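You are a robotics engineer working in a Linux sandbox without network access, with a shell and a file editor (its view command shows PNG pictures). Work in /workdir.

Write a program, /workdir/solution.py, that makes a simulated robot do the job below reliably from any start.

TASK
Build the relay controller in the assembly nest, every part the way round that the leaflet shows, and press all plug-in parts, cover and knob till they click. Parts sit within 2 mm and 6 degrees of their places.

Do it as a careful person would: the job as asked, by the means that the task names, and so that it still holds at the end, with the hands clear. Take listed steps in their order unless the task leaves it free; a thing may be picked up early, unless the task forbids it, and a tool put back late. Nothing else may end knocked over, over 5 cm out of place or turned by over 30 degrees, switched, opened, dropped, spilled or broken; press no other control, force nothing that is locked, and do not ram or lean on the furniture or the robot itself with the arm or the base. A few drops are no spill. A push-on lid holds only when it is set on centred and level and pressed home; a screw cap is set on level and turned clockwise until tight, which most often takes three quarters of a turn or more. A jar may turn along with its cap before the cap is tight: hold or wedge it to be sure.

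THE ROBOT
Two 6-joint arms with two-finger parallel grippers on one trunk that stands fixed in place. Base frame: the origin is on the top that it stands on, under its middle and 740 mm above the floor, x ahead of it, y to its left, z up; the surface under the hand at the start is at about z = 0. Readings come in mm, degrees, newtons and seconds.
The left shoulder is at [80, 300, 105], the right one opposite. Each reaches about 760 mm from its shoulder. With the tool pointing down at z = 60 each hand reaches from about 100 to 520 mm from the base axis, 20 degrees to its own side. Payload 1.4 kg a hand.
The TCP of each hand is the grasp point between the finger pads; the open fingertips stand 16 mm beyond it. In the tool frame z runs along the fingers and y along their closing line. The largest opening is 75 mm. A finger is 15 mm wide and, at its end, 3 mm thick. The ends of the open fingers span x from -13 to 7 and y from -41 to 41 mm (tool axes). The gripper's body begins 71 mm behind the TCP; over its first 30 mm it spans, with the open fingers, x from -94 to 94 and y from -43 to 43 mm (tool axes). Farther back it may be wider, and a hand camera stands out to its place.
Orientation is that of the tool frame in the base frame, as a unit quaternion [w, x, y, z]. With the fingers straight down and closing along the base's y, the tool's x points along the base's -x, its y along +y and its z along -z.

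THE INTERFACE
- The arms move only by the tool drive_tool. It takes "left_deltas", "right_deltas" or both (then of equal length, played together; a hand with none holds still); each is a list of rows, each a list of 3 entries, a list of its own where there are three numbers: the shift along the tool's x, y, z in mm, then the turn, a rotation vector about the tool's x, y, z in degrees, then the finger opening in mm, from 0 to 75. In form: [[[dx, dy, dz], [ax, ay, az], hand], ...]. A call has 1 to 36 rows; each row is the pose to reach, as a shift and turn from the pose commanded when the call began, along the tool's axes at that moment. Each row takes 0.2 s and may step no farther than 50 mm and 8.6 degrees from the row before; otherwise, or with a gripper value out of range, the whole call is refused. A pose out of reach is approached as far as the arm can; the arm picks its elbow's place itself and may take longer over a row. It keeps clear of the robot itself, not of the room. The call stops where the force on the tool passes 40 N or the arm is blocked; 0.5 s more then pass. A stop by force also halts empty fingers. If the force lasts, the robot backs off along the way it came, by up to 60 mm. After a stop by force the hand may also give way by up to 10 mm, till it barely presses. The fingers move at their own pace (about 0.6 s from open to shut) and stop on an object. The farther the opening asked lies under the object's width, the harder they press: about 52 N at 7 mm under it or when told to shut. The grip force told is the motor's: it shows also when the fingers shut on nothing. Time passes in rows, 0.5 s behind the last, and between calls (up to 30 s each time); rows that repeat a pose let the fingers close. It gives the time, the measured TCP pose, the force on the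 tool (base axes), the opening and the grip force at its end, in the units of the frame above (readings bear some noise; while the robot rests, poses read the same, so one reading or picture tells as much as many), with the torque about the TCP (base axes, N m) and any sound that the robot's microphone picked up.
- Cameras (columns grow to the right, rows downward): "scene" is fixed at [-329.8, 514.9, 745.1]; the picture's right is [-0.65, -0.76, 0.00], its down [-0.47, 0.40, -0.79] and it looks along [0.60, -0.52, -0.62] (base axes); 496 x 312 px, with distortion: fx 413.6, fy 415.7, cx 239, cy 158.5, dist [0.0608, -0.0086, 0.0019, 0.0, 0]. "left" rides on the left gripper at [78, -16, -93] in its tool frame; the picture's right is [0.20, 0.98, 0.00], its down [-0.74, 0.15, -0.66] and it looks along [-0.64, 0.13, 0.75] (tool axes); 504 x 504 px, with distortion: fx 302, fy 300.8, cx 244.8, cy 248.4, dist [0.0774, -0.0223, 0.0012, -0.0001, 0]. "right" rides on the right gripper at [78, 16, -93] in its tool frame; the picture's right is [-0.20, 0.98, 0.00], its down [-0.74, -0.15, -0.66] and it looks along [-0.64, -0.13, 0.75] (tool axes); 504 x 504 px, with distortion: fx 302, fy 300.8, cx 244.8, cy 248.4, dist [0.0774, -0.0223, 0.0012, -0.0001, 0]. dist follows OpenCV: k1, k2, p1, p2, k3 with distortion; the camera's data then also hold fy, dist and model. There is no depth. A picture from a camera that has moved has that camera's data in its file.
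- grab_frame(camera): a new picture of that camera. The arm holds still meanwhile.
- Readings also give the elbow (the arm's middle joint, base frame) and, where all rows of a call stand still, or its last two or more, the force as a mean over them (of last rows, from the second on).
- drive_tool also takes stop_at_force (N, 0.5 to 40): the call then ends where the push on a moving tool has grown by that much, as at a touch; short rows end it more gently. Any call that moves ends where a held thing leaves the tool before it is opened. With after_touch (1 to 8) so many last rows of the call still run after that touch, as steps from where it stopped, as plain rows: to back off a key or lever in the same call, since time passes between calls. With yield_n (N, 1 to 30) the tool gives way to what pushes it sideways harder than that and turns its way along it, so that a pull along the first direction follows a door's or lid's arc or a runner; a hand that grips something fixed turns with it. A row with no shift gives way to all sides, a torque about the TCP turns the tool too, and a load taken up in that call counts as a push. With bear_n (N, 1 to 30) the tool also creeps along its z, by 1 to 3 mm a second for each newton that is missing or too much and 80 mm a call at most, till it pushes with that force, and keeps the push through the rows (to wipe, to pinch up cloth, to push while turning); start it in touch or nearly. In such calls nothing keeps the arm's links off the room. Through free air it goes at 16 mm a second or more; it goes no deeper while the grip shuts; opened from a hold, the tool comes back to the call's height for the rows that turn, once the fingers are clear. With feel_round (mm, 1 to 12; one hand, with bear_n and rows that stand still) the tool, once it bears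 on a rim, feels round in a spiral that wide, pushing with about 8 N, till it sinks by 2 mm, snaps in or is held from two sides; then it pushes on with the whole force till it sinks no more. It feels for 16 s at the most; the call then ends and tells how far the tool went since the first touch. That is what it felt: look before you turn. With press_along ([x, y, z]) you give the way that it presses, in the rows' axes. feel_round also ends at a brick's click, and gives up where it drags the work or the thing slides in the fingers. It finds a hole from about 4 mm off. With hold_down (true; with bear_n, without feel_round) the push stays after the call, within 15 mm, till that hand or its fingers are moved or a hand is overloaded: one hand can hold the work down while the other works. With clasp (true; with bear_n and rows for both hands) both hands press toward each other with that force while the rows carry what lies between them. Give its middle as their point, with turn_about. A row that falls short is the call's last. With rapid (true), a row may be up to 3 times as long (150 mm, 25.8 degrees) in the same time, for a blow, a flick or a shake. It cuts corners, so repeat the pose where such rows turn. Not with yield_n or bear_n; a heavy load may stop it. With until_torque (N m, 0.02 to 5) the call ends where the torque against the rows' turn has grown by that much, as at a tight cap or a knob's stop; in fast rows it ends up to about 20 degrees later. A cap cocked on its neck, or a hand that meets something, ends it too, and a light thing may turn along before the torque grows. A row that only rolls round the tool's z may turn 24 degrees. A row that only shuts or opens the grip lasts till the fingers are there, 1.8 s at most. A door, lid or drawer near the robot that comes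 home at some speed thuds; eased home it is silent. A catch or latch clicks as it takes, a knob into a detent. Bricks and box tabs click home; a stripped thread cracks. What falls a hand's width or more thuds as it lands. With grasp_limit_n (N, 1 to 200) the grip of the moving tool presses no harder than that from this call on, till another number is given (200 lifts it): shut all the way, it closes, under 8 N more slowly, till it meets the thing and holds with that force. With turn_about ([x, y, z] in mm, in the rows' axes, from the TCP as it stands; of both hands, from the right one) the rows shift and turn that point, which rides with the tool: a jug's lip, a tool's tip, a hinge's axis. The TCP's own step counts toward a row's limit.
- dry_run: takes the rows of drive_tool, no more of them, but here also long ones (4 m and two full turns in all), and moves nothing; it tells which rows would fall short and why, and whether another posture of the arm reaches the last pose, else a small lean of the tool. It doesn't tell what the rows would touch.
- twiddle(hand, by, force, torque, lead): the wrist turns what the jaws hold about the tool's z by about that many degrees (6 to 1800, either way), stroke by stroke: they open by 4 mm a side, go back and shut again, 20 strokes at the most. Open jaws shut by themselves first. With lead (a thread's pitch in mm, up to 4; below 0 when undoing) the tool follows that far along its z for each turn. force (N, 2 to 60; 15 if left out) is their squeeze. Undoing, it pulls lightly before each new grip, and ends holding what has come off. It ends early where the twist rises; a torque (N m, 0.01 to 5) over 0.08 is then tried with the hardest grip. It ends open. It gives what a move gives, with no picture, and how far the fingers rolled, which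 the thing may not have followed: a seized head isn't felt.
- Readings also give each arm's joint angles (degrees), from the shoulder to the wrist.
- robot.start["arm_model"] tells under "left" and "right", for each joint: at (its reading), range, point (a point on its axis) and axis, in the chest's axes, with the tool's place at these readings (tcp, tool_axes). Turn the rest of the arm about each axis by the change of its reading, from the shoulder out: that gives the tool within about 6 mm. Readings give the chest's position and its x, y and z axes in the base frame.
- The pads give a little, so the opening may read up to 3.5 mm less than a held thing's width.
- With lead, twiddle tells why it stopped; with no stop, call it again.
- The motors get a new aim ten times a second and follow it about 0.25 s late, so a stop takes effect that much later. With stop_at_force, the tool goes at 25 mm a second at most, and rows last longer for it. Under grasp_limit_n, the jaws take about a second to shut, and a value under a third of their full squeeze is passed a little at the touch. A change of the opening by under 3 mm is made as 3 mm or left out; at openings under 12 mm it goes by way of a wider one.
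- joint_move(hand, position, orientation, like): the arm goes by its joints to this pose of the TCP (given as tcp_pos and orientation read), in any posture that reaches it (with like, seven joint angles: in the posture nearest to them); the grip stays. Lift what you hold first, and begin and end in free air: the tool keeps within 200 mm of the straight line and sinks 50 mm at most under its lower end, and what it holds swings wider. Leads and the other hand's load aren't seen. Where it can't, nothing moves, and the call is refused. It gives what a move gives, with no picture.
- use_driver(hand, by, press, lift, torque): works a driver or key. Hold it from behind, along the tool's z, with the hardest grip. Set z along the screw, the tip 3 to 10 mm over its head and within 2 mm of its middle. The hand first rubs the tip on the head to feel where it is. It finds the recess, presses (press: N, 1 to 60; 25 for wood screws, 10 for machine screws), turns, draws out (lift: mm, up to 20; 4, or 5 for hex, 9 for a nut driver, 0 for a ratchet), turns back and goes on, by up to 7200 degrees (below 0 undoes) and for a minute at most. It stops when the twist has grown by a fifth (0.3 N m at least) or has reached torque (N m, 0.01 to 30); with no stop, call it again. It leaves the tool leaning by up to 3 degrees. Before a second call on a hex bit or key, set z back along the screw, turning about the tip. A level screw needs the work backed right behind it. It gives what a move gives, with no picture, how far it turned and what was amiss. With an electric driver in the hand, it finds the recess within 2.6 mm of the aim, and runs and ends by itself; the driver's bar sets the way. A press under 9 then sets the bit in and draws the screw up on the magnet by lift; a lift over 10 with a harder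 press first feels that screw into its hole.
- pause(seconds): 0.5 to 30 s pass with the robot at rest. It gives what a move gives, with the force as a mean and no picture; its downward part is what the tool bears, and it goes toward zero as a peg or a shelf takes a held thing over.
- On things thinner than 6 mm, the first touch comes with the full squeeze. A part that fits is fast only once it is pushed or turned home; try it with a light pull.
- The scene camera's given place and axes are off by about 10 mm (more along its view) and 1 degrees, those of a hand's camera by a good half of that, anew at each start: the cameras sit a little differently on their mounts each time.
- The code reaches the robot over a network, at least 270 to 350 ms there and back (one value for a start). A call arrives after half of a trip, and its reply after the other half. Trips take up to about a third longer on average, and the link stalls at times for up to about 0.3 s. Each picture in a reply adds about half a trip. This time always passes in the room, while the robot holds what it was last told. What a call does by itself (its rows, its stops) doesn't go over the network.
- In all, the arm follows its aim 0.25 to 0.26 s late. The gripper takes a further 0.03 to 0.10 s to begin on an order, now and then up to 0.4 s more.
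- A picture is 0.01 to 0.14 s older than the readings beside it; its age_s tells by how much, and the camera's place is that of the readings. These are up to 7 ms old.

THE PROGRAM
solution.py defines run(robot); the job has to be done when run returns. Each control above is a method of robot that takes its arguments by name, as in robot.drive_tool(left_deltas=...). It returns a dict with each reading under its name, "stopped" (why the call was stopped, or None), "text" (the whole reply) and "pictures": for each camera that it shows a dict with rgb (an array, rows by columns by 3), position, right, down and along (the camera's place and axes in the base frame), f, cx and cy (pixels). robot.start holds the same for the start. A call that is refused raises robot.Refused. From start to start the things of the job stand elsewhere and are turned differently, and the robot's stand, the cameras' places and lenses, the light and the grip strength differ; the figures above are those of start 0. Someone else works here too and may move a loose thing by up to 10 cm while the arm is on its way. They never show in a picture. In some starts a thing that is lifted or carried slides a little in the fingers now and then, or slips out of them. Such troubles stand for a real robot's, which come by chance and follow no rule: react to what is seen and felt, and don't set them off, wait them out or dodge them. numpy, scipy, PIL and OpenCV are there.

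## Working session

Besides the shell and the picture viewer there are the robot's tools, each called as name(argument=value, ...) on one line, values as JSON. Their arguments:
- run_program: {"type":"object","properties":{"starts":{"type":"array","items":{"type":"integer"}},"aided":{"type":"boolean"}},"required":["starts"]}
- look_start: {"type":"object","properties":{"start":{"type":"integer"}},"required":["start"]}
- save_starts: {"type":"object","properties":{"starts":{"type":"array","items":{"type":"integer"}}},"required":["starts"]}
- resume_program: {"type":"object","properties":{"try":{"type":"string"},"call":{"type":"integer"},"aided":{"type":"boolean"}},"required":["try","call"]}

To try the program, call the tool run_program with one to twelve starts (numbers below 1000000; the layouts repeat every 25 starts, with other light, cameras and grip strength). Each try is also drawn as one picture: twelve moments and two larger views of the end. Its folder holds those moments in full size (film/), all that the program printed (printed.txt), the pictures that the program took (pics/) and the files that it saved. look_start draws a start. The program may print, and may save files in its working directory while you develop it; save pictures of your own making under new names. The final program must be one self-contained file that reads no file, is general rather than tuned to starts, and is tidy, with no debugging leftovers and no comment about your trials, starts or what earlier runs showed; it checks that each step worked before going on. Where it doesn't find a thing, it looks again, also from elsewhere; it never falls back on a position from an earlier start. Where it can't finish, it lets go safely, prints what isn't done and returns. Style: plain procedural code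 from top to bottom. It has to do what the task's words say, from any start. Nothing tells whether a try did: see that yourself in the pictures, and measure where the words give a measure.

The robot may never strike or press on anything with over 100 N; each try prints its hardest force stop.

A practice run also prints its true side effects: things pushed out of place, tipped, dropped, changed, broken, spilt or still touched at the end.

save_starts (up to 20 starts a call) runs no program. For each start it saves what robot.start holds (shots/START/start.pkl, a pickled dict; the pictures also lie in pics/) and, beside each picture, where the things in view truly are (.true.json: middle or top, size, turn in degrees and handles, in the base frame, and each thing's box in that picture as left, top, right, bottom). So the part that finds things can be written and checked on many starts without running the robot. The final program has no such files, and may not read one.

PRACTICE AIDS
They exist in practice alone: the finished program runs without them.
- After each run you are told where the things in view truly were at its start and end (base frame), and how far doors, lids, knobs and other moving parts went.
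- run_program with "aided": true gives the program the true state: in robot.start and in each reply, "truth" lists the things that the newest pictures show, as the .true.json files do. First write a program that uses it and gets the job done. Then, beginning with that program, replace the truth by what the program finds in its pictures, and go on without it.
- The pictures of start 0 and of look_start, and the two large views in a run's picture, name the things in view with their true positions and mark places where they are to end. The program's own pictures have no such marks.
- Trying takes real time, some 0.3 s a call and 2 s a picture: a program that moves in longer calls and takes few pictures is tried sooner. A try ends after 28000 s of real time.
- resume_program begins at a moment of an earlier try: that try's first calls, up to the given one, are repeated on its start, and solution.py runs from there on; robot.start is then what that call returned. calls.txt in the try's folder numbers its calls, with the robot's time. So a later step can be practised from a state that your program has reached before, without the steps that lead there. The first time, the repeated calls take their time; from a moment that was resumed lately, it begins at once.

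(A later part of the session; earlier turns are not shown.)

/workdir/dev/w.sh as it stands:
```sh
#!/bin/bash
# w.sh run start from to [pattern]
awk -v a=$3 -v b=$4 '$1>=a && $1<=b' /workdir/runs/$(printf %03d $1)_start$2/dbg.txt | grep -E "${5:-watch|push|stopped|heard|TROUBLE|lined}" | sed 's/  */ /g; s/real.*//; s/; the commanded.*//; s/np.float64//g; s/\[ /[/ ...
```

```bash
cd /workdir/dev; ./w.sh 21 203 772 800 . ; echo; ./w.sh 21 209 176 240 . | cut -c1-130
```

```text
 772 1311 ## built display 
 775 1328 short by 8
 778 1330 cover 1 left q 0.87 lead 2001 [759.5 288.2 -0.7] [-0. -0.01 1. ]
 778 1330 carry cover None None
 778 1330 move cover [] ('left', (50.0), array([-57.45, 48.21, 0. ]))
 781 1340 settled 0 [0.13 0.67 -2.08]
 786 1351 cover 1 left q 0.58 lead 420 [711.8 298.6 -0.1] [-0.03 -0. 1. ]
 786 1351 carry cover None None
 786 1351 move cover [] ('left', (42.0), array([-57.45, 48.21, 0. ]))
 787 1360 short by 9
 791 1364 settled 0 [-0.24 0.15 -0.46]
 796 1374 cover blank 0.25
 798 1381 cover blank 0.31

 176 327 ## built yellow relay 
 179 338 teal relay 1 right q 0.65 lead 16 [757. -310.5 2.5] [1. -0.02 -0.04]
 181 343 teal relay 2 right q 0.73 lead 160 [755.1 -310.4 4.9] [1. -0.01 -0.03]
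 181 343 carry teal relay None None
 181 343 move teal relay [] ('right', (42.0), array([-70.48, 25.65, 0. ]))
 182 353 short by 21
 185 355 TROUBLE the right arm can't reach that far
 185 355 ## trouble teal relay 
 186 358 short by 8
 189 360 teal relay 1 right q 0.69 lead 5 [757.5 -311.3 5.6] [1. -0.02 0.06]
 191 368 teal relay 2 right q 0.66 lead 26 [801.4 -240.6 9.3] [0.99 0.04 -0.16]
 193 373 teal relay blank 0.35
 195 376 teal relay blank 0.33
 197 379 teal relay blank 0.30
 199 382 teal relay blank 0.34
 205 394 teal relay 1 right q 0.72 lead 92 [756. -307.4 6.9] [1. -0.02 -0.03]
 206 398 short by 13
 209 400 teal relay 2 right q 0.73 lead 126 [758.5 -307.7 7.8] [1. 0.01 -0.05]
 209 400 carry teal relay None None
 209 400 move teal relay [] ('right', (42.0), array([-70.48, 25.65, 0. ]))
 210 407 stopped: stopped in row 25 (right hand): the force on the tool passed its limit at 40 N (the readings are from after the 
 212 409 TROUBLE the right arm was stopped on its way: stopped in row 25 (right hand): the force on the tool passed its limit at 4
 212 409 ## trouble teal relay 
 214 413 teal relay 1 right q 0.71 lead 9 [758.2 -309.4 7.3] [1. -0.02 0.02]
 215 421 short by 11
 218 423 teal relay 2 right q 0.69 lead 72 [761.5 -310.6 5.1] [0.99 -0.04 0.1 ]
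 218 423 carry teal relay None None
 218 423 move teal relay [] ('right', (56.0), array([-70.48, 25.65, 0. ]))
 221 430 settled 0 [-0.14 -0.37 -1.56]
 226 442 teal relay 1 right q 0.78 lead 93 [687.3 -285.4 7.9] [1. 0.01 -0.03]
 228 446 teal relay 2 right q 0.74 lead 162 [689.3 -285.4 4.6] [1. 0. -0.01]
 228 446 carry teal relay None None
 228 446 move teal relay [] ('right', (29.999999999999993), array([-57.45, 48.21, 0. ]))
 231 453 settled 0 [0.24 -1.47 -1. ]
 236 463 teal relay 1 right q 0.75 lead 96 [643.3 -242. 6.6] [1. -0.01 -0.01]
 238 468 teal relay 2 right q 0.77 lead 226 [643.2 -242.1 5.1] [1. -0.01 -0.02]
 238 468 carry teal relay None None
 238 468 move teal relay ('right', (125.56710135272672), array([266.7 , 98.98, 6.25])) False
 239 475 short by 8
```

```bash
cd /workdir; wc -l src/*.py; ls runs | tail -8
```

```text
    92 src/10_geometry.py
   183 src/20_arms.py
   195 src/30_shapes.py
    76 src/35_bulk.py
   409 src/40_vision.py
    84 src/50_calibration.py
   214 src/60_motion.py
   284 src/70_finding.py
   216 src/80_planning.py
   163 src/85_handling.py
   289 src/90_job.py
  2205 total
020_start120
020_start122
021_start200
021_start202
021_start203
021_start209
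021_start215
021_start222
```

```bash
cd /workdir; cat src/10_geometry.py src/20_arms.py
```

```text
"""Builds the relay controller in the assembly nest.

Lengths are in mm and angles in radians unless degrees are named. A pose is a 4 x 4 matrix.
The world frame is the robot's base frame, levelled so that the mat lies at z = 0.
"""
import itertools

import cv2
import numpy as np
from scipy.linalg import block_diag
from scipy.spatial import ConvexHull
from scipy.spatial.transform import Rotation


# ---------------------------------------------------------------- poses

def pose(rotation=None, place=(0, 0, 0)):
    T = np.eye(4)
    if rotation is not None:
        T[:3, :3] = rotation
    T[:3, 3] = place
    return T


def shift(x=0, y=0, z=0):
    return pose(None, (x, y, z))


def twist(step):
    """The pose of a shift (first three numbers) and a rotation vector (last three)."""
    return pose(Rotation.from_rotvec(step[3:]).as_matrix(), step[:3])


def untwist(T):
    return np.concatenate([T[:3, 3], Rotation.from_matrix(T[:3, :3]).as_rotvec()])


def hinge(axis, angle, place=(0, 0, 0)):
    """A turn about coordinate axis 0, 1 or 2."""
    T = pose(None, place)
    i, j = (axis + 1) % 3, (axis + 2) % 3
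    T[i, i] = T[j, j] = np.cos(angle)
    T[j, i] = np.sin(angle)
    T[i, j] = -T[j, i]
    return T


def pitched(degrees):
    return hinge(1, np.radians(degrees))


def yawed(degrees):
    return hinge(2, np.radians(degrees))


def inverse(T):
    return pose(T[:3, :3].T, -T[:3, :3].T @ T[:3, 3])


def adjoint(T):
    """The matrix that turns a small twist in the frame T into the same twist in T's parent frame."""
    matrix = np.kron(np.eye(2), T[:3, :3])
    matrix[:3, 3:] = np.cross(T[:3, 3], T[:3, :3].T).T
    return matrix


def variances(spread):
    """Three spreads in mm and three in degrees, squared."""
    return np.concatenate([spread[:3], np.radians(spread[3:])]) ** 2.0


def moved(T, points):
    return points @ T[:3, :3].T + T[:3, 3]


def raised(T, height):
    return shift(z=height) @ T


def apart(A, B):
    """Distance in mm and angle in degrees between two poses."""
    step = untwist(inverse(A) @ B)
    return np.linalg.norm(step[:3]), np.degrees(np.linalg.norm(step[3:]))


def unit(vectors):
    return vectors / np.maximum(np.linalg.norm(vectors, axis=-1, keepdims=True), 1e-9)


def nearest_rotation(matrix):
    u, _, vt = np.linalg.svd(matrix)
    return u @ vt
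# ---------------------------------------------------------------- the arms

SIDE = {"left": 1, "right": -1}
OTHER = {"left": "right", "right": "left"}
LOWEST = np.radians([-148, -88, 2, -88, 2, -118])
HIGHEST = np.radians([173, 118, 175, 88, 178, 118])
JOINT_AXES = [2, 1, 1, 1, 0, 2]
SHOULDER, UPPER_ARM, FOREARM, WRIST, HAND = 20, 264, (-60, 0, 245), 74, (44, 0, 166.3)
LINK_MASSES = [(1, (0, 0, 132), 1.4), (2, (-30, 0, 122), 1.0), (3, (0, 0, 37), 0.45),
               (5, (0, 0, 16), 0.4), (5, (9, 0, 86), 0.8)]
MOUNT = {hand: pose(nearest_rotation(np.array([[0.2027 * s, -0.7387, -0.6428], [0.9792, 0.1529 * s, 0.1330 * s],
                                               [0, -0.6564, 0.7544]])), (77.5, -16 * s, -92.8))
         for hand, s in SIDE.items()}
SAG = np.radians([0, 0.035, 0.1, 0.33, 0.66, 0.07])

# What is learnt about each arm: its stand's pose, joint offsets, sag per N m and the camera's seat.
STAND, OFFSETS, GIVE, SEAT = slice(0, 6), slice(6, 12), slice(12, 18), slice(18, 24)

# Everything that the program knows at the moment; filled in by begin().
NOW = {}


def joint_signs(hand):
    return np.array([-SIDE[hand], 1, 1, 1, -SIDE[hand], -SIDE[hand]])


def chain(hand, q):
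    """The frames of the six joints and of the tool, for an arm that is exactly as read."""
    angles = joint_signs(hand) * (q - [0, 0, 0, 0, np.pi / 2, 0])
    places = [(60, 300 * SIDE[hand], 105), (SHOULDER, 0, 0), (0, 0, UPPER_ARM), FOREARM, (0, 0, WRIST), (0, 0, 0)]
    frames = [np.eye(4)]
    for axis, angle, place in zip(JOINT_AXES, angles, places):
        frames.append(frames[-1] @ hinge(axis, angle, place))
    return np.array(frames[1:] + [frames[-1] @ shift(*HAND)])


def unchain(hand, T, slack=0.0):
    """The joint angles of chain() for a tool pose, or None if it is too far off."""
    wrist = T[:3, 3] - T[:3, :3] @ HAND - (60, 300 * SIDE[hand], 105)
    heading = np.arctan2(wrist[1], wrist[0])
    R = hinge(2, -heading)[:3, :3] @ T[:3, :3]
    pitch = np.arctan2(R[0, 2], R[2, 2])
    out = np.hypot(wrist[0], wrist[1]) - SHOULDER - WRIST * np.sin(pitch)
    up = wrist[2] - WRIST * np.cos(pitch)
    forearm = np.hypot(FOREARM[0], FOREARM[2])
    cosine = (out ** 2 + up ** 2 - UPPER_ARM ** 2 - forearm ** 2) / (2 * UPPER_ARM * forearm)
    if abs(cosine) > 1 + slack:
        return None
    bend = np.arccos(np.clip(cosine, -1, 1))
    lean = np.arctan2(out, up) - np.arctan2(forearm * np.sin(bend), UPPER_ARM + forearm * np.cos(bend))
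    elbow = bend - np.arctan2(FOREARM[0], FOREARM[2])
    nod = (pitch - lean - elbow + np.pi) % (2 * np.pi) - np.pi
    angles = [heading, lean, elbow, nod, np.arcsin(np.clip(-R[1, 2], -1, 1)), np.arctan2(R[1, 0], R[1, 1])]
    return joint_signs(hand) * angles + [0, 0, 0, 0, np.pi / 2, 0]


def joint_axes(hand, frames):
    return frames[np.arange(6), :3, JOINT_AXES] * joint_signs(hand)[:, None]


def gravity_torques(hand, q):
    """N m on each joint from the arm's own weight."""
    frames = chain(hand, q)
    axes = joint_axes(hand, frames)
    torques = np.zeros(6)
    for link, centre, mass in LINK_MASSES:
        lever = (frames[link, :3, :3] @ centre + frames[link, :3, 3] - frames[:6, :3, 3])[:link + 1]
        torques[:link + 1] += 0.00981 * mass * (axes[:link + 1, 1] * lever[:, 0] - axes[:link + 1, 0] * lever[:, 1])
    return torques


def reading_error(hand, q):
    learnt = NOW["learnt"][hand]
    return learnt[OFFSETS] + learnt[GIVE] * gravity_torques(hand, q)


def true_chain(hand, q):
    """Where the joints and the tool are in the world when the joints read q."""
    return twist(NOW["learnt"][hand][STAND]) @ chain(hand, q + reading_error(hand, q))


def tool_pose(hand, q=None):
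    return true_chain(hand, NOW["joints"][hand] if q is None else q)[-1]


def camera_seat(hand):
    return MOUNT[hand] @ twist(NOW["learnt"][hand][SEAT])


def wrist_radius(q):
    """How far the wrist is ahead of the shoulder's upright axis; the robot can't follow a path across that axis."""
    upper, fore, last = np.cumsum(q[1:4])
    return SHOULDER + UPPER_ARM * np.sin(upper) + FOREARM[0] * np.cos(fore) + FOREARM[2] * np.sin(fore) + WRIST * np.sin(last)


def spare(q):
    """Degrees left to the nearest joint limit, to the stretched elbow or to the shoulder's axis."""
    return np.degrees(min((q - LOWEST).min(), (HIGHEST - q).min(), q[2] - np.radians(18), (wrist_radius(q) - 55) / 200))


def joints_for(hand, T, margin=2.0):
    """The joint readings at which the tool truly has pose T, or None if that is out of reach."""
    true = unchain(hand, inverse(twist(NOW["learnt"][hand][STAND])) @ T)
    if true is None or spare(true) < margin - 8:
        return None
    q = true - reading_error(hand, true - reading_error(hand, true))
    return q if spare(q) >= margin else None


def read_pose(reply, hand):
    w, x, y, z = reply[hand + "_orientation"]
    return pose(Rotation.from_quat([x, y, z, w]).as_matrix(), reply[hand + "_tcp_pos"])


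def note(reply):
    NOW["reply"] = reply
    NOW["clicks"] += any(sound in str(reply.get("heard")) for sound in ("snap", "click"))
    say("      heard", reply["heard"]) if "heard" in reply else None
    for hand in SIDE:
        NOW["joints"][hand] = unchain(hand, read_pose(reply, hand), slack=1)
        NOW["gap"][hand] = reply[hand + "_finger_gap"]
    return reply


def in_between(hand, path):
    """The joint path cut up into steps that drive_tool takes as rows, slower near both ends."""
    fine = [a + (b - a) * f for a, b in zip(path, path[1:]) for f in np.arange(1, 41) / 40]
    fine = np.array([path[0]] + fine)
    tools = [chain(hand, q)[-1] for q in fine]
    lengths = [max(mm / 44, degrees / 7.8, 1e-6) for mm, degrees in map(apart, tools, tools[1:])]
    way = np.concatenate([[0], np.cumsum(lengths)])
    steps = np.minimum(1.0, np.minimum(np.arange(1, 999) * 0.4, 1))
    count = next(n for n in range(1, 999) if np.minimum(steps[:n], steps[:n][::-1]).sum() >= way[-1])
    marks = np.cumsum(np.minimum(steps[:count], steps[:count][::-1]))
    return list(np.stack([np.interp(marks / marks[-1] * way[-1], way, joint) for joint in fine.T], 1))


def send(rows, opening=None, **options):
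    """Commands rows of joint angles for one or both hands; tells why the motion was cut short, if it was."""
    for hand, path in rows.items():
        mm, degrees = apart(chain(hand, NOW["command"][hand])[-1], chain(hand, path[0])[-1])
        rows[hand] = [*np.linspace(NOW["command"][hand], path[0], int(max(mm / 45, degrees / 8)) + 2)[1:], *path[1:]]
    count = max(map(len, rows.values()))
    for first in range(0, count, 36):
        arguments, ends = {}, {}
        for hand, path in rows.items():
            if opening is not None:
                NOW["opening"][hand] = opening
            back = inverse(chain(hand, NOW["command"][hand])[-1])
            part = [path[min(i, len(path) - 1)] for i in range(first, min(first + 36, count))]
            steps = [untwist(back @ chain(hand, q)[-1]) for q in part]
            arguments[hand + "_deltas"] = [[s[:3].tolist(), np.degrees(s[3:]).tolist(), float(NOW["opening"][hand])]
                                           for s in steps]
            ends[hand] = part[-1]
        stopped = note(NOW["robot"].drive_tool(**arguments, **options))["stopped"]
        if stopped:
            say("      stopped:", stopped)
            for hand in rows:
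                restate(hand)
            return stopped
        NOW["command"].update(ends)
    return None


def restate(hand):
    """Commands the pose that the hand is read at, so that the robot and the program agree on the command."""
    reply = NOW["reply"]
    NOW["command"][hand], NOW["trim"][hand] = NOW["joints"][hand], np.zeros(6)
    try:
        note(NOW["robot"].joint_move(hand=hand, position=reply[hand + "_tcp_pos"], orientation=reply[hand + "_orientation"],
                                     like=reply[hand + "_joint angles"]))
    except NOW["robot"].Refused as refusal:
        print(f"The {hand} arm keeps its old command: {refusal}")


def begin(robot):
    NOW.clear()
    NOW.update(robot=robot, joints={}, gap={}, opening={}, things={}, held={}, registered={}, sightings=[], misses=[], clicks=0, doubt=0,
               chance=np.random.default_rng(0), balance={hand: np.ones(3) for hand in SIDE}, trim={hand: np.zeros(6) for hand in SIDE},
               learnt={hand: np.concatenate([np.zeros(12), SAG, np.zeros(6)]) for hand in SIDE})
    note(robot.start)
    NOW["command"] = dict(NOW["joints"])
    NOW["opening"] = {hand: min(75, round(NOW["gap"][hand])) for hand in SIDE}
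```

```bash
cd /workdir; cat src/60_motion.py
```

```text
# ---------------------------------------------------------------- moving

class Trouble(Exception):
    """A step went wrong, and has to be tried again."""


class NoWay(Trouble):
    """An arm can't get there without touching something."""


LEVERS = np.array([450, 420, 330, 220, 150, 110])
FRICTION = np.radians([0.18, 0.22, 0.2, 0.3, 0.25, 0.25])
STIFFNESS = np.array([80, 80, 80, 30, 16, 15])
PARKINGS = np.radians([[turn, lean, 80 - lean, 80, 90, 0] for lean in (-28, -10) for turn in (-25, -55, -85)])


def stride(a, b):
    """About how many mm the arm sweeps between two sets of joint angles."""
    return np.linalg.norm((np.asarray(b) - a) * LEVERS, axis=-1)


def route(hand, goal, margin):
    """A path of joint angles from the hand's command to a goal that keeps some margin from everything, or None."""
    start, chance = NOW["command"][hand], NOW["chance"]
    table = np.vstack([surroundings(floor=1.6 * margin), table_of(arm_bulks(OTHER[hand], NOW["joints"][OTHER[hand]]))])
    ends = [(q, arm_leeways(hand, q, table, 60) - 1.5) for q in (start, goal)]

    def spare_room(q):
        needed = np.min([np.minimum(room + margin ** 2 / 2400 * stride(q, end), margin) for end, room in ends], 0)
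        return min((arm_leeways(hand, q, table, 60) - needed).min(), wrist_radius(q) - 45)

    def clear(a, b):
        done, length = 0, stride(a, b) + 1e-6
        while done < length:
            room = spare_room(a + (b - a) * done / length)
            if room < 0:
                return False
            done += 5 + 0.8 * room
        return True

    if clear(start, goal):
        return [start, goal]
    vias = [joints_for(hand, T) for q in (start, goal) for tool in [tool_pose(hand, q)]
            for T in (tool @ shift(z=-50), raised(tool, 45), raised(tool, 100))]
    vias += [(start + goal) / 2 - np.radians([0, lift, 0, 0, 0, 0]) for lift in (8, 20)]
    trees = [[start]], [[goal]]
    for attempt in range(100):
        via = vias[attempt] if attempt < len(vias) else (chance.dirichlet([0.6, 0.6, 0.4]) @ [start, goal, PARKINGS[0]]
                                                        + chance.normal(0, chance.uniform(0.05, 0.4), 6))
        if via is None or spare(via) < 2 or spare_room(via) < 0:
            continue
        links = [next((path for path in sorted(tree, key=lambda p: stride(p[-1], via))[:3] if clear(path[-1], via)), None) for tree in trees]
        if all(links):
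            path, short = links[0] + [via] + links[1][::-1], [0]
            while short[-1] < len(path) - 1:
                short.append(next(k for k in range(len(path) - 1, 0, -1) if k == short[-1] + 1 or clear(path[short[-1]], path[k])))
            return [path[k] for k in short]
        for tree, path in zip(trees, links):
            if path:
                tree.append(path + [via])
    return None


def travel(hand, goal, opening=None):
    """Goes through free air to some joint angles, after parking the other arm if it is in the way."""
    other = OTHER[hand]
    ends = [table_of(arm_bulks(hand, q)) for q in (NOW["joints"][hand], goal)]

    def room(q):
        return min(leeway(arm_bulks(other, q), table, 80) for table in ends)

    if other not in NOW["held"] and room(NOW["joints"][other]) < 70:
        clear = [q for q in PARKINGS if arm_leeways(other, q, surroundings()).min() > 25]
        best = max(clear + [NOW["joints"][other]], key=room)
        if room(best) > room(NOW["joints"][other]) + 10:
            drive(other, best)
    if other not in NOW["held"] and route(hand, goal, 22) is None and stride(NOW["joints"][other], PARKINGS).min() > 30:
        drive(other, PARKINGS[0])
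    drive(hand, goal, opening)


def drive(hand, goal, opening=None):
    path = next(filter(None, (route(hand, goal, margin) for margin in (22, 14, 8))), None)
    if path is None:
        raise NoWay(f"there is no clear way for the {hand} arm")
    NOW["trim"][hand] = np.zeros(6)
    stopped = send({hand: [row for leg in zip(path, path[1:]) for row in in_between(hand, leg)]}, opening)
    if not stopped and stride(NOW["joints"][hand], goal) > 8:
        say("   short by", round(stride(NOW["joints"][hand], goal)))
        restate(hand)
        if stride(NOW["joints"][hand], goal) < 60:
            stopped = send({hand: in_between(hand, [NOW["joints"][hand], goal])})
    if stopped or stride(NOW["joints"][hand], goal) > 14:
        restate(hand)
        raise Trouble(f"the {hand} arm was stopped on its way: {stopped}")


def line_rows(hand, T, step):
    """Rows that take the tool straight to T, about step mm at a time, each leading by the joints' friction."""
    first = NOW["joints"][hand]
    origin = tool_pose(hand)
    change = untwist(inverse(origin) @ T)
    count = int(max(np.linalg.norm(change[:3]) / step, np.degrees(np.linalg.norm(change[3:])) / min(6, step / 2))) + 1
    rows = [joints_for(hand, origin @ twist(change * (k + 1) / count), -0.5) for k in range(count)]
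    if any(q is None for q in rows):
        raise Trouble(f"the {hand} arm can't reach that far")
    return [q + NOW["trim"][hand] + FRICTION * np.tanh((q - first) / np.radians(0.15)) for q in rows]


def glide(hand, T, step=12, opening=None, **options):
    return send({hand: line_rows(hand, T, step)}, opening, **options)


def settle(hand, T, points, slack, axis=(0, 0, 1)):
    """Goes to a tool pose nearby, again and again till some points of the tool frame stray from an axis by less than slack."""
    for _ in range(7):
        if glide(hand, T, 9):
            raise Trouble(f"the {hand} hand was stopped")
        miss = moved(T, points) - moved(tool_pose(hand), points)
        if np.linalg.norm(miss - 0.6 * np.outer(miss @ axis, axis), axis=1).max() < slack:
            break
        NOW["trim"][hand] = (0.85 * NOW["trim"][hand] + 0.35 * (joints_for(hand, T, -1) - NOW["joints"][hand])).clip(-0.015, 0.015)
    say("   settled", _, miss.mean(0))


def bend(hand, q, point):
    """The change of the joints' command with which a point of the tool frame presses straight down with 1 N."""
    frames = true_chain(hand, q)
    torques = np.cross(joint_axes(hand, frames), moved(frames[-1], point) - frames[:6, :3, 3]) @ (0, 0, -0.001)
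    return torques * (1 / STIFFNESS + SAG)


def push(hand, point, forces):
    """Presses straight down at a point of the tool frame, with one force after the other till it clicks, and lets off again."""
    start, per_newton, reached = NOW["command"][hand], bend(hand, NOW["joints"][hand], point), 0
    for force in forces:
        ramp = [*np.linspace(reached, force, int((force - reached) / 4) + 2)[1:], force]
        if send({hand: [start + newtons * per_newton for newtons in ramp]}):
            return
        reached = force
        say("   push", force, NOW["reply"][hand + "_contact_force"])
        if NOW["clicks"] or np.linalg.norm(NOW["reply"][hand + "_contact_force"]) > 34:
            break
    send({hand: [start + share * reached * per_newton for share in (0.7, 0.4, 0.15)]})
    restate(hand)


def set_jaws(hand, opening, **options):
    send({hand: [NOW["command"][hand]]}, opening, **options)
    for _ in range(3):
        before = NOW["gap"][hand]
        if abs(before - opening) < 2.5:
            break
        send({hand: [NOW["command"][hand]]})
        if abs(NOW["gap"][hand] - before) < 0.5:
            break


DOWN = pitched(180)
STANCES = [pose(Rotation.from_rotvec(np.radians(tilt) * np.array([np.cos(way), np.sin(way), 0])).as_matrix()) @ yawed(yaw) @ DOWN
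           for tilt, ways in ((0, 1), (18, 6), (36, 8), (54, 8), (72, 8)) for way in np.arange(ways) * 2 * np.pi / ways
           for yaw in range(0, 360, 24)]


AIMS = unit(np.array([(0, -0.4, 1), (-0.42, -0.35, 1), (0.42, -0.35, 1), (-0.5, 0.05, 1), (0.5, 0.05, 1)]))


def viewpoints(hands, target, distance, dislike, avoid=()):
    """Some hands with joint angles, the best first, for a clear view of a point in the free part of the picture.

    dislike gives a cost, in mm of travel, for the direction from the point to the camera.
    avoid are more (bulk, pose) to keep clear of and to look past.
    """
    options, found = [], []
    for hand, aim, stance in itertools.product(hands, AIMS, STANCES):
        camera = stance @ camera_seat(hand)
        toward = -camera[:3, :3] @ aim
        if toward[2] > 0.35:
            cost = dislike(toward) + 200 * abs(aim[0])
            options += [(cost + 600 * abs(far - 1), hand, stance, target + toward * distance * far - camera[:3, 3])
                        for far in (0.85, 1, 1.2, 1.5, 1.9)]
    tall = [(SHAPES[t["kind"]]["bulk"], t["pose"]) for t in NOW["things"].values() if SHAPES[t["kind"]]["corners"][-1, 2] > 36]
    table = np.vstack([surroundings(), table_of([(FIXTURES, np.eye(4)), *avoid])])
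    blockers = table_of([(bulk, T) for bulk, T in [(FIXTURES, np.eye(4)), *avoid, *tall]
                         if bulk["padding"] or np.linalg.norm((T @ bulk["middle"])[:3] - target) > 90])
    for cost, hand, stance, place in sorted(options, key=lambda option: option[0]):
        T = pose(stance[:3, :3], place)
        q = joints_for(hand, T, 4) if place[2] > 35 else None
        if q is not None:
            eye = (T @ camera_seat(hand))[:, 3]
            sight = np.linspace(np.append(target + 50 * unit(eye[:3] - target), 1), eye, 30)
            if (blockers @ sight.T).max(1).min() > 5 and arm_leeways(hand, q, table).min() > 22:
                found.append((cost + 0.45 * stride(q, NOW["joints"][hand]), hand, q))
        if len(found) == 40 or found and cost > min(option[0] for option in found):
            break
    return [option[1:] for option in sorted(found, key=lambda option: option[0])]


def go_to_one(postures, opening=None):
    """Goes to the first of some (hand, joint angles) that there is a way to; gives that hand, or None."""
    for hand, q in postures[:1] + postures[1::4][:3]:
        try:
            travel(hand, q, opening)
            return hand
        except NoWay:
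            continue
    return None


def look_at(target, distance, dislike=lambda toward: 300 * abs(toward[2] - 0.9)):
    hand = go_to_one(viewpoints([hand for hand in SIDE if hand not in NOW["held"]], np.array(target, float), distance, dislike))
    if hand is None:
        raise Trouble("there is no place to look from")
    return snap(hand)
```

```bash
cd /workdir; cat src/70_finding.py
```

```text
# ---------------------------------------------------------------- finding things
# A thing is a dict: its name, kind and pose, the pose in which it would rest at the origin, whether it lies
# flat on the mat, its grip (its pose in the tool frame) while it is held, and whether it is built in.

PARTS = ["base", "board", "yellow relay", "teal relay", "second yellow relay", "fuse", "display", "cover", "knob",
         "orange plug", "green plug"]
LARGE = ("nest", "tray", "board", "cover", "base")
SURVEY = np.radians([[0, -22, 110, 80, 90, 0], [-15, -25, 120, 75, 120, -110], [-35, -35, 110, 80, 75, 60],
                     [-10, -20, 95, 80, 80, 75], [-10, -10, 80, 80, 55, 110], [-5, -30, 115, 80, 45, 90]])


def kind_of(name):
    return name.replace("second ", "")


def middle_of(thing):
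    return moved(thing["pose"], SHAPES[thing["kind"]]["middle"])


def record(name, T, sightings=(), flat=False):
    """Notes a thing at a new place, with what some views told of it."""
    kind = kind_of(name)
    rest = max(RESTS[kind], key=lambda rest: rest[2, :3] @ T[2, :3])
    thing = NOW["things"][name] = dict(name=name, kind=kind, pose=T, rest=rest, flat=flat, built=False)
    NOW["sightings"] += [dict(s, thing=thing) for s in sightings if s["found"] > 0.55 * s["sought"] and s["found"] > 15]
    return thing


def views_of(names, pictures):
    """Views in which all but the named thing or things make up the scene."""
    scene = [(SHAPES[t["kind"]], t["pose"]) for t in NOW["things"].values() if t["name"] not in np.atleast_1d(names)]
    views = []
    for picture in pictures:
        hands = [(finger_shape(gap), tool_pose(hand, q)) for hand, (q, gap) in picture["hands"].items()]
        hands += [(PALM, tool_pose(OTHER[picture["hand"]]))] * bool(NOW["held"])
        views.append((picture, camera_pose(picture), scene + hands))
    return views


def showing(pictures, point, margin=10):
    """Those pictures in which a point may show."""
    kept = []
    for picture in pictures:
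        seen = moved(inverse(camera_pose(picture)), point)
        column, row = project(picture, seen).astype(int)
        if seen[2] > 30 and margin <= min(column, row) and max(column, row) < 504 - margin and not picture["robot"][row, column]:
            kept.append(picture)
    return kept


def hide_others(name, pictures):
    """Hides the known things, so that they aren't taken for the named one."""
    known = [(MARK if t["kind"] == "nest" and name not in LARGE else SHAPES[t["kind"]]["bulk"], t["pose"])
             for t in NOW["things"].values() if t["name"] != name and t["kind"] != "tray"]
    low = [(SHAPES[kind]["bulk"], NOW["things"][kind]["pose"]) for kind in ("nest", "tray") if kind in NOW["things"] and kind != name]
    for picture in pictures:
        picture["hidden"] = picture["robot"] | outline_mask(picture, known, 1)
        picture["ground"] = np.maximum(picture["odds"][..., 0], outline_mask(picture, low, 1) * np.uint8(200))


def variants(kind, T):
    """The poses in which a shape would have about the same outline as at T."""
    centre = pose(None, SHAPES[kind]["middle"])
    turns = [np.eye(4)] if kind in ("knob", "tray") else [np.eye(4), yawed(180)]
    if kind == "display":
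        turns = [yawed(angle) for angle in (0, 90, 180, 270)]
    if kind in TOPPLERS:
        turns = [hinge(0, np.radians(angle)) @ turn for angle in range(0, 360, 180 if kind == "fuse" else 90)
                 for turn in turns[:1 if kind == "fuse" else 2]]
    return [T @ centre @ turn @ inverse(centre) for turn in turns]


def gain(views, shape, T):
    """Square mm of the pictures that a shape at T explains better than what lies behind it, and all that it covers."""
    total, area, step = 0.0, 1e-6, shape["radius"] / 22
    grid = np.mgrid[-25:26, -25:26].reshape(2, -1).T
    grid = grid[np.linalg.norm(grid, axis=1) < 25] * step
    for picture, camera, others in views:
        back = inverse(camera)
        centre = moved(back @ T, shape["middle"])
        points = centre + grid @ Rotation.align_vectors([centre], [(0, 0, 1)])[0].as_matrix().T[:2]
        pixels = project(picture, points)
        column, row = pixels.round().astype(int).clip(0, 503).T
        shown = (pixels > 0).all(1) & (pixels < 503).all(1) & (points[:, 2] > 20) & ~picture["robot"][row, column]
        if shown.any():
            sights, odds = points[shown] / points[shown, 2:], picture["odds"][row[shown], column[shown]] / 255
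            depth, paint, _, _ = cast([(shape, back @ T)], sights)
            behind, backdrop, _, _ = cast(overlapping(picture, [(s, back @ P) for s, P in others], pixels[shown]), sights)
            front = np.flatnonzero(depth < behind)
            total += (odds[front, paint[front]] - odds[front, backdrop[front]]).sum() * step ** 2
            area += len(front) * step ** 2
    return total, area


def identify(name, pictures, seeds, spread=(4, 4, 3, 10, 10, 10)):
    """Fits every variant of some rough poses: (score, pose, quality, sightings) for each, the best first."""
    kind, views = kind_of(name), views_of(name, pictures)
    shape, results = SHAPES[kind], []
    for k, seed in enumerate(seeds):
        if any(mm < 4 and degrees < 15 for T in seeds[:k] for mm, degrees in (apart(T, V) for V in variants(kind, seed))):
            continue
        for start in variants(kind, seed):
            T, quality, sightings = fit(views, shape, start, spread, (5, 3, 1.8, 1.2, 0.8))
            edges = sum((s["found"] - 0.5 * s["sought"]) * s["seen"][2, 3] / 60 for s in sightings)
            results.append((gain(views, shape, T)[0] + edges, T, quality, sightings))
    return sorted(results, key=lambda result: -result[0])


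def search(name, pictures, near=None):
    """The most likely pose of a thing in some pictures, or None."""
    hide_others(name, pictures)
    kind, rated = kind_of(name), [(0.5, None)]
    shape = SHAPES[kind]
    for T, score in hunt(pictures, kind, near, (4, 4) if kind in LARGE else (8, 16), 3000 if near is None else 1500, 24)[:10]:
        middle = moved(T, shape["middle"])
        if score > 0.15 and all(np.linalg.norm(middle[:2] - miss[:2]) > 30 for missed, miss in NOW["misses"] if missed == name):
            better, area = gain(views_of(name, showing(pictures, middle)), shape, T)
            rated += [(score + better / area + 0.1, T)] * int(better > 0.05 * area)
    return max(rated, key=lambda r: r[0])[1]


def find_large(name, pictures):
    """Finds a large thing in single pictures, while the arms' errors are still unknown."""
    hide_others(name, pictures)
    found = []
    for picture in pictures:
        seeds = [T for T, score in hunt([picture], name, slack=(15, 3), tries=1500, keep=15)[:2] if score > 0.25]
        for seed in seeds:
            best = identify(name, [picture], [seed], (10, 10, 15, 3, 3, 4))[0]
            if best[2] > 0.75:
                found.append(best)
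                break
    alike = [[r for r in found if apart(r[1], T)[0] < 70 and apart(r[1], T)[1] < 15] for _, T, _, _ in found]
    best = max(alike, key=lambda group: sum(r[3][0]["found"] for r in group), default=None)
    if best:
        record(name, best[0][1], [r[3][0] for r in best], flat=True)


def find_leaflet(pictures):
    """The leaflet stands somewhere behind the nest, and faces it."""
    hide_others("leaflet", pictures)
    T = NOW["things"]["nest"]["pose"] @ shift(y=300)
    for reach in (140, 25):
        steps = np.linspace(-reach, reach, 15)
        poses = np.array([T @ shift(x, y) @ yawed(turn) for x in steps for y in steps for turn in steps[1::3] / 20])
        scores = likeness(pictures, SHAPES["leaflet"], poses)
        T = poses[scores.argmax()]
    record("leaflet", T)


def survey():
    """Looks all round from safe postures, learns the arms' errors and notes everything that shows; tells if the nest does."""
    for hand in SIDE:
        calibrate_seat(develop(NOW["robot"].start["pictures"][hand], hand))
        restate(hand)
    for turn in (0, 8, -8):
        pictures = []
        for k, q in enumerate(SURVEY + np.radians([turn, 0, 0, 0, turn, 0])):
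            send({hand: in_between(hand, [NOW["command"][hand], q]) for hand in SIDE}, 0 if k else 35)
            pictures += [snap(hand) for hand in SIDE]
        for picture in pictures[:2]:
            calibrate_seat(picture)
        study(pictures)
        if "nest" in NOW["things"]:
            find_leaflet(pictures)
            gather(["bin"] + PARTS, pictures)
            mark("survey")
            return True
    return False


def study(pictures):
    """Finds the large things, and from them the arms' errors."""
    for picture in pictures:
        cover_robot(picture)
    for name in LARGE:
        find_large(name, pictures)
    calibrate(8)
    for picture in pictures:
        cover_robot(picture)
    for name in [name for name in LARGE if name in NOW["things"]]:
        old = NOW["things"][name]
        _, T, _, _ = identify(name, pictures, [old["pose"]])[0]
        NOW["sightings"] = [s for s in NOW["sightings"] if s["thing"] is not old]
        record(name, T, [s for view in views_of(name, pictures) for s in fit([view], SHAPES[name], T, (3, 3, 3, 1, 1, 1))[2]
                         if s["found"] > 0.7 * s["sought"]], flat=True)
    calibrate(5)


def gather(names, pictures):
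    """Notes those of the named things that are still missing where they most likely show."""
    for name in sorted(names, key=lambda name: name in ("display", "knob")):
        T = None if name in NOW["things"] else search(name, pictures)
        if T is not None:
            record(name, T)


def refresh(picture, skip=None):
    """Learns from the nest in a new picture, and follows the loose things that have been moved."""
    nest = NOW["things"]["nest"]
    for sighting in fit(views_of("nest", [picture]), SHAPES["nest"], nest["pose"], (4, 4, 4, 1, 1, 1))[2]:
        if sighting["found"] > max(60, 0.7 * sighting["sought"]):
            NOW["sightings"].append(dict(sighting, thing=nest))
    for name, thing in list(NOW["things"].items()):
        loose = name in PARTS and name != skip and not thing["built"] and "grip" not in thing
        if loose and showing([picture], middle_of(thing), 30):
            shape = SHAPES[thing["kind"]]
            better, area = gain(views_of(name, [picture]), shape, thing["pose"])
            T = search(name, [picture], (middle_of(thing), 120)) if better < 0.1 * area and area > 100 else None
            if T is not None and np.linalg.norm(moved(T, shape["middle"]) - middle_of(thing)) > 8:
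                record(name, T)


def same_pose(kind, A, B):
    if kind == "knob":
        return np.linalg.norm(A[:3, 3] - B[:3, 3]) < 5
    return any(mm < 6 and degrees < 25 for mm, degrees in [apart(A, B), apart(A, B @ yawed(180))][:2 if kind == "fuse" else 1])


def examine(name):
    """Looks at a thing closely, from several sides, till its pose is beyond doubt; tells whether it was found."""
    kind, pictures, sides, blanks = kind_of(name), [], [], 0
    shape = SHAPES[kind]
    for _ in range(6):
        thing = NOW["things"][name]
        middle, top = middle_of(thing), thing["pose"][:3, 2] * (kind in TOPPLERS)

        def dislike(toward):
            likest = max([toward @ side for side in sides], default=0)
            return 400 * abs(toward[2] - (0.75 if sides else 0.9)) + 900 * max(0, likest - 0.65) - 200 * (toward @ top) * bool(sides)

        picture = look_at(middle, max(1.9 * shape["radius"], 150 if pictures else 190 + 50 * blanks), dislike)
        sides.append(unit(camera_pose(picture)[:3, 3] - middle))
        refresh(picture, name)
        for group in [pictures + [picture], [picture]][:1 + bool(pictures)]:
            seed = search(name, group, (middle, 125))
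            results = identify(name, group, [thing["pose"]] + [seed] * (seed is not None))
            if any(s["view"] == len(group) - 1 and s["found"] > 0.42 * s["sought"] for s in results[0][3]):
                break
        else:
            say("  ", name, "blank %.2f" % results[0][2])
            blanks += 1
            if blanks > 1 + len(pictures):
                return False
            continue
        pictures = group
        score, T, quality, sightings = results[0]
        lead = score - max([r[0] for r in results if not same_pose(kind, r[1], T)], default=-1e3)
        say("  ", name, len(pictures), picture["hand"], "q %.2f lead %.0f" % (quality, lead), T[:3, 3].round(1), T[2, :3].round(2))
        sure = quality > 0.5 and lead > 30 and len(pictures) > (name not in LARGE)
        thing = record(name, T, sightings if sure else [])
        if sure:
            free = leeway([(shape["bulk"], T)], surroundings([thing], -50)) > 2
            error = resting_error(thing)
            thing["flat"] = bool(free and abs(error[2]) < 4 and np.abs(error[3:]).max() < 0.1)
            calibrate()
            return True
    return False


def look_around(name):
    """Searches the mat, spot by spot, for a thing that is missing."""
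    nest = NOW["things"]["nest"]["pose"]
    spots = moved(nest, np.array([(x, y, 0.0) for y in (0, -170, 150) for x in (0, 220, -220, 440, -440)]))
    for spot in spots[(spots[:, 0] > 30) & (np.linalg.norm(spots, axis=1) < 900)]:
        try:
            gather([name], [look_at(spot + NOW["chance"].normal(0, 25, 3) * (1, 1, 0), 280)])
        except Trouble:
            continue
        if name in NOW["things"]:
            return


def locate(name):
    """The named thing, with its pose just seen."""
    for _ in range(4):
        if name not in NOW["things"]:
            look_around(name)
        if name in NOW["things"]:
            if examine(name):
                return NOW["things"][name]
            NOW["misses"].append((name, middle_of(NOW["things"].pop(name))))
    NOW["misses"].clear()
    raise Trouble(f"the {name} can't be found")
```

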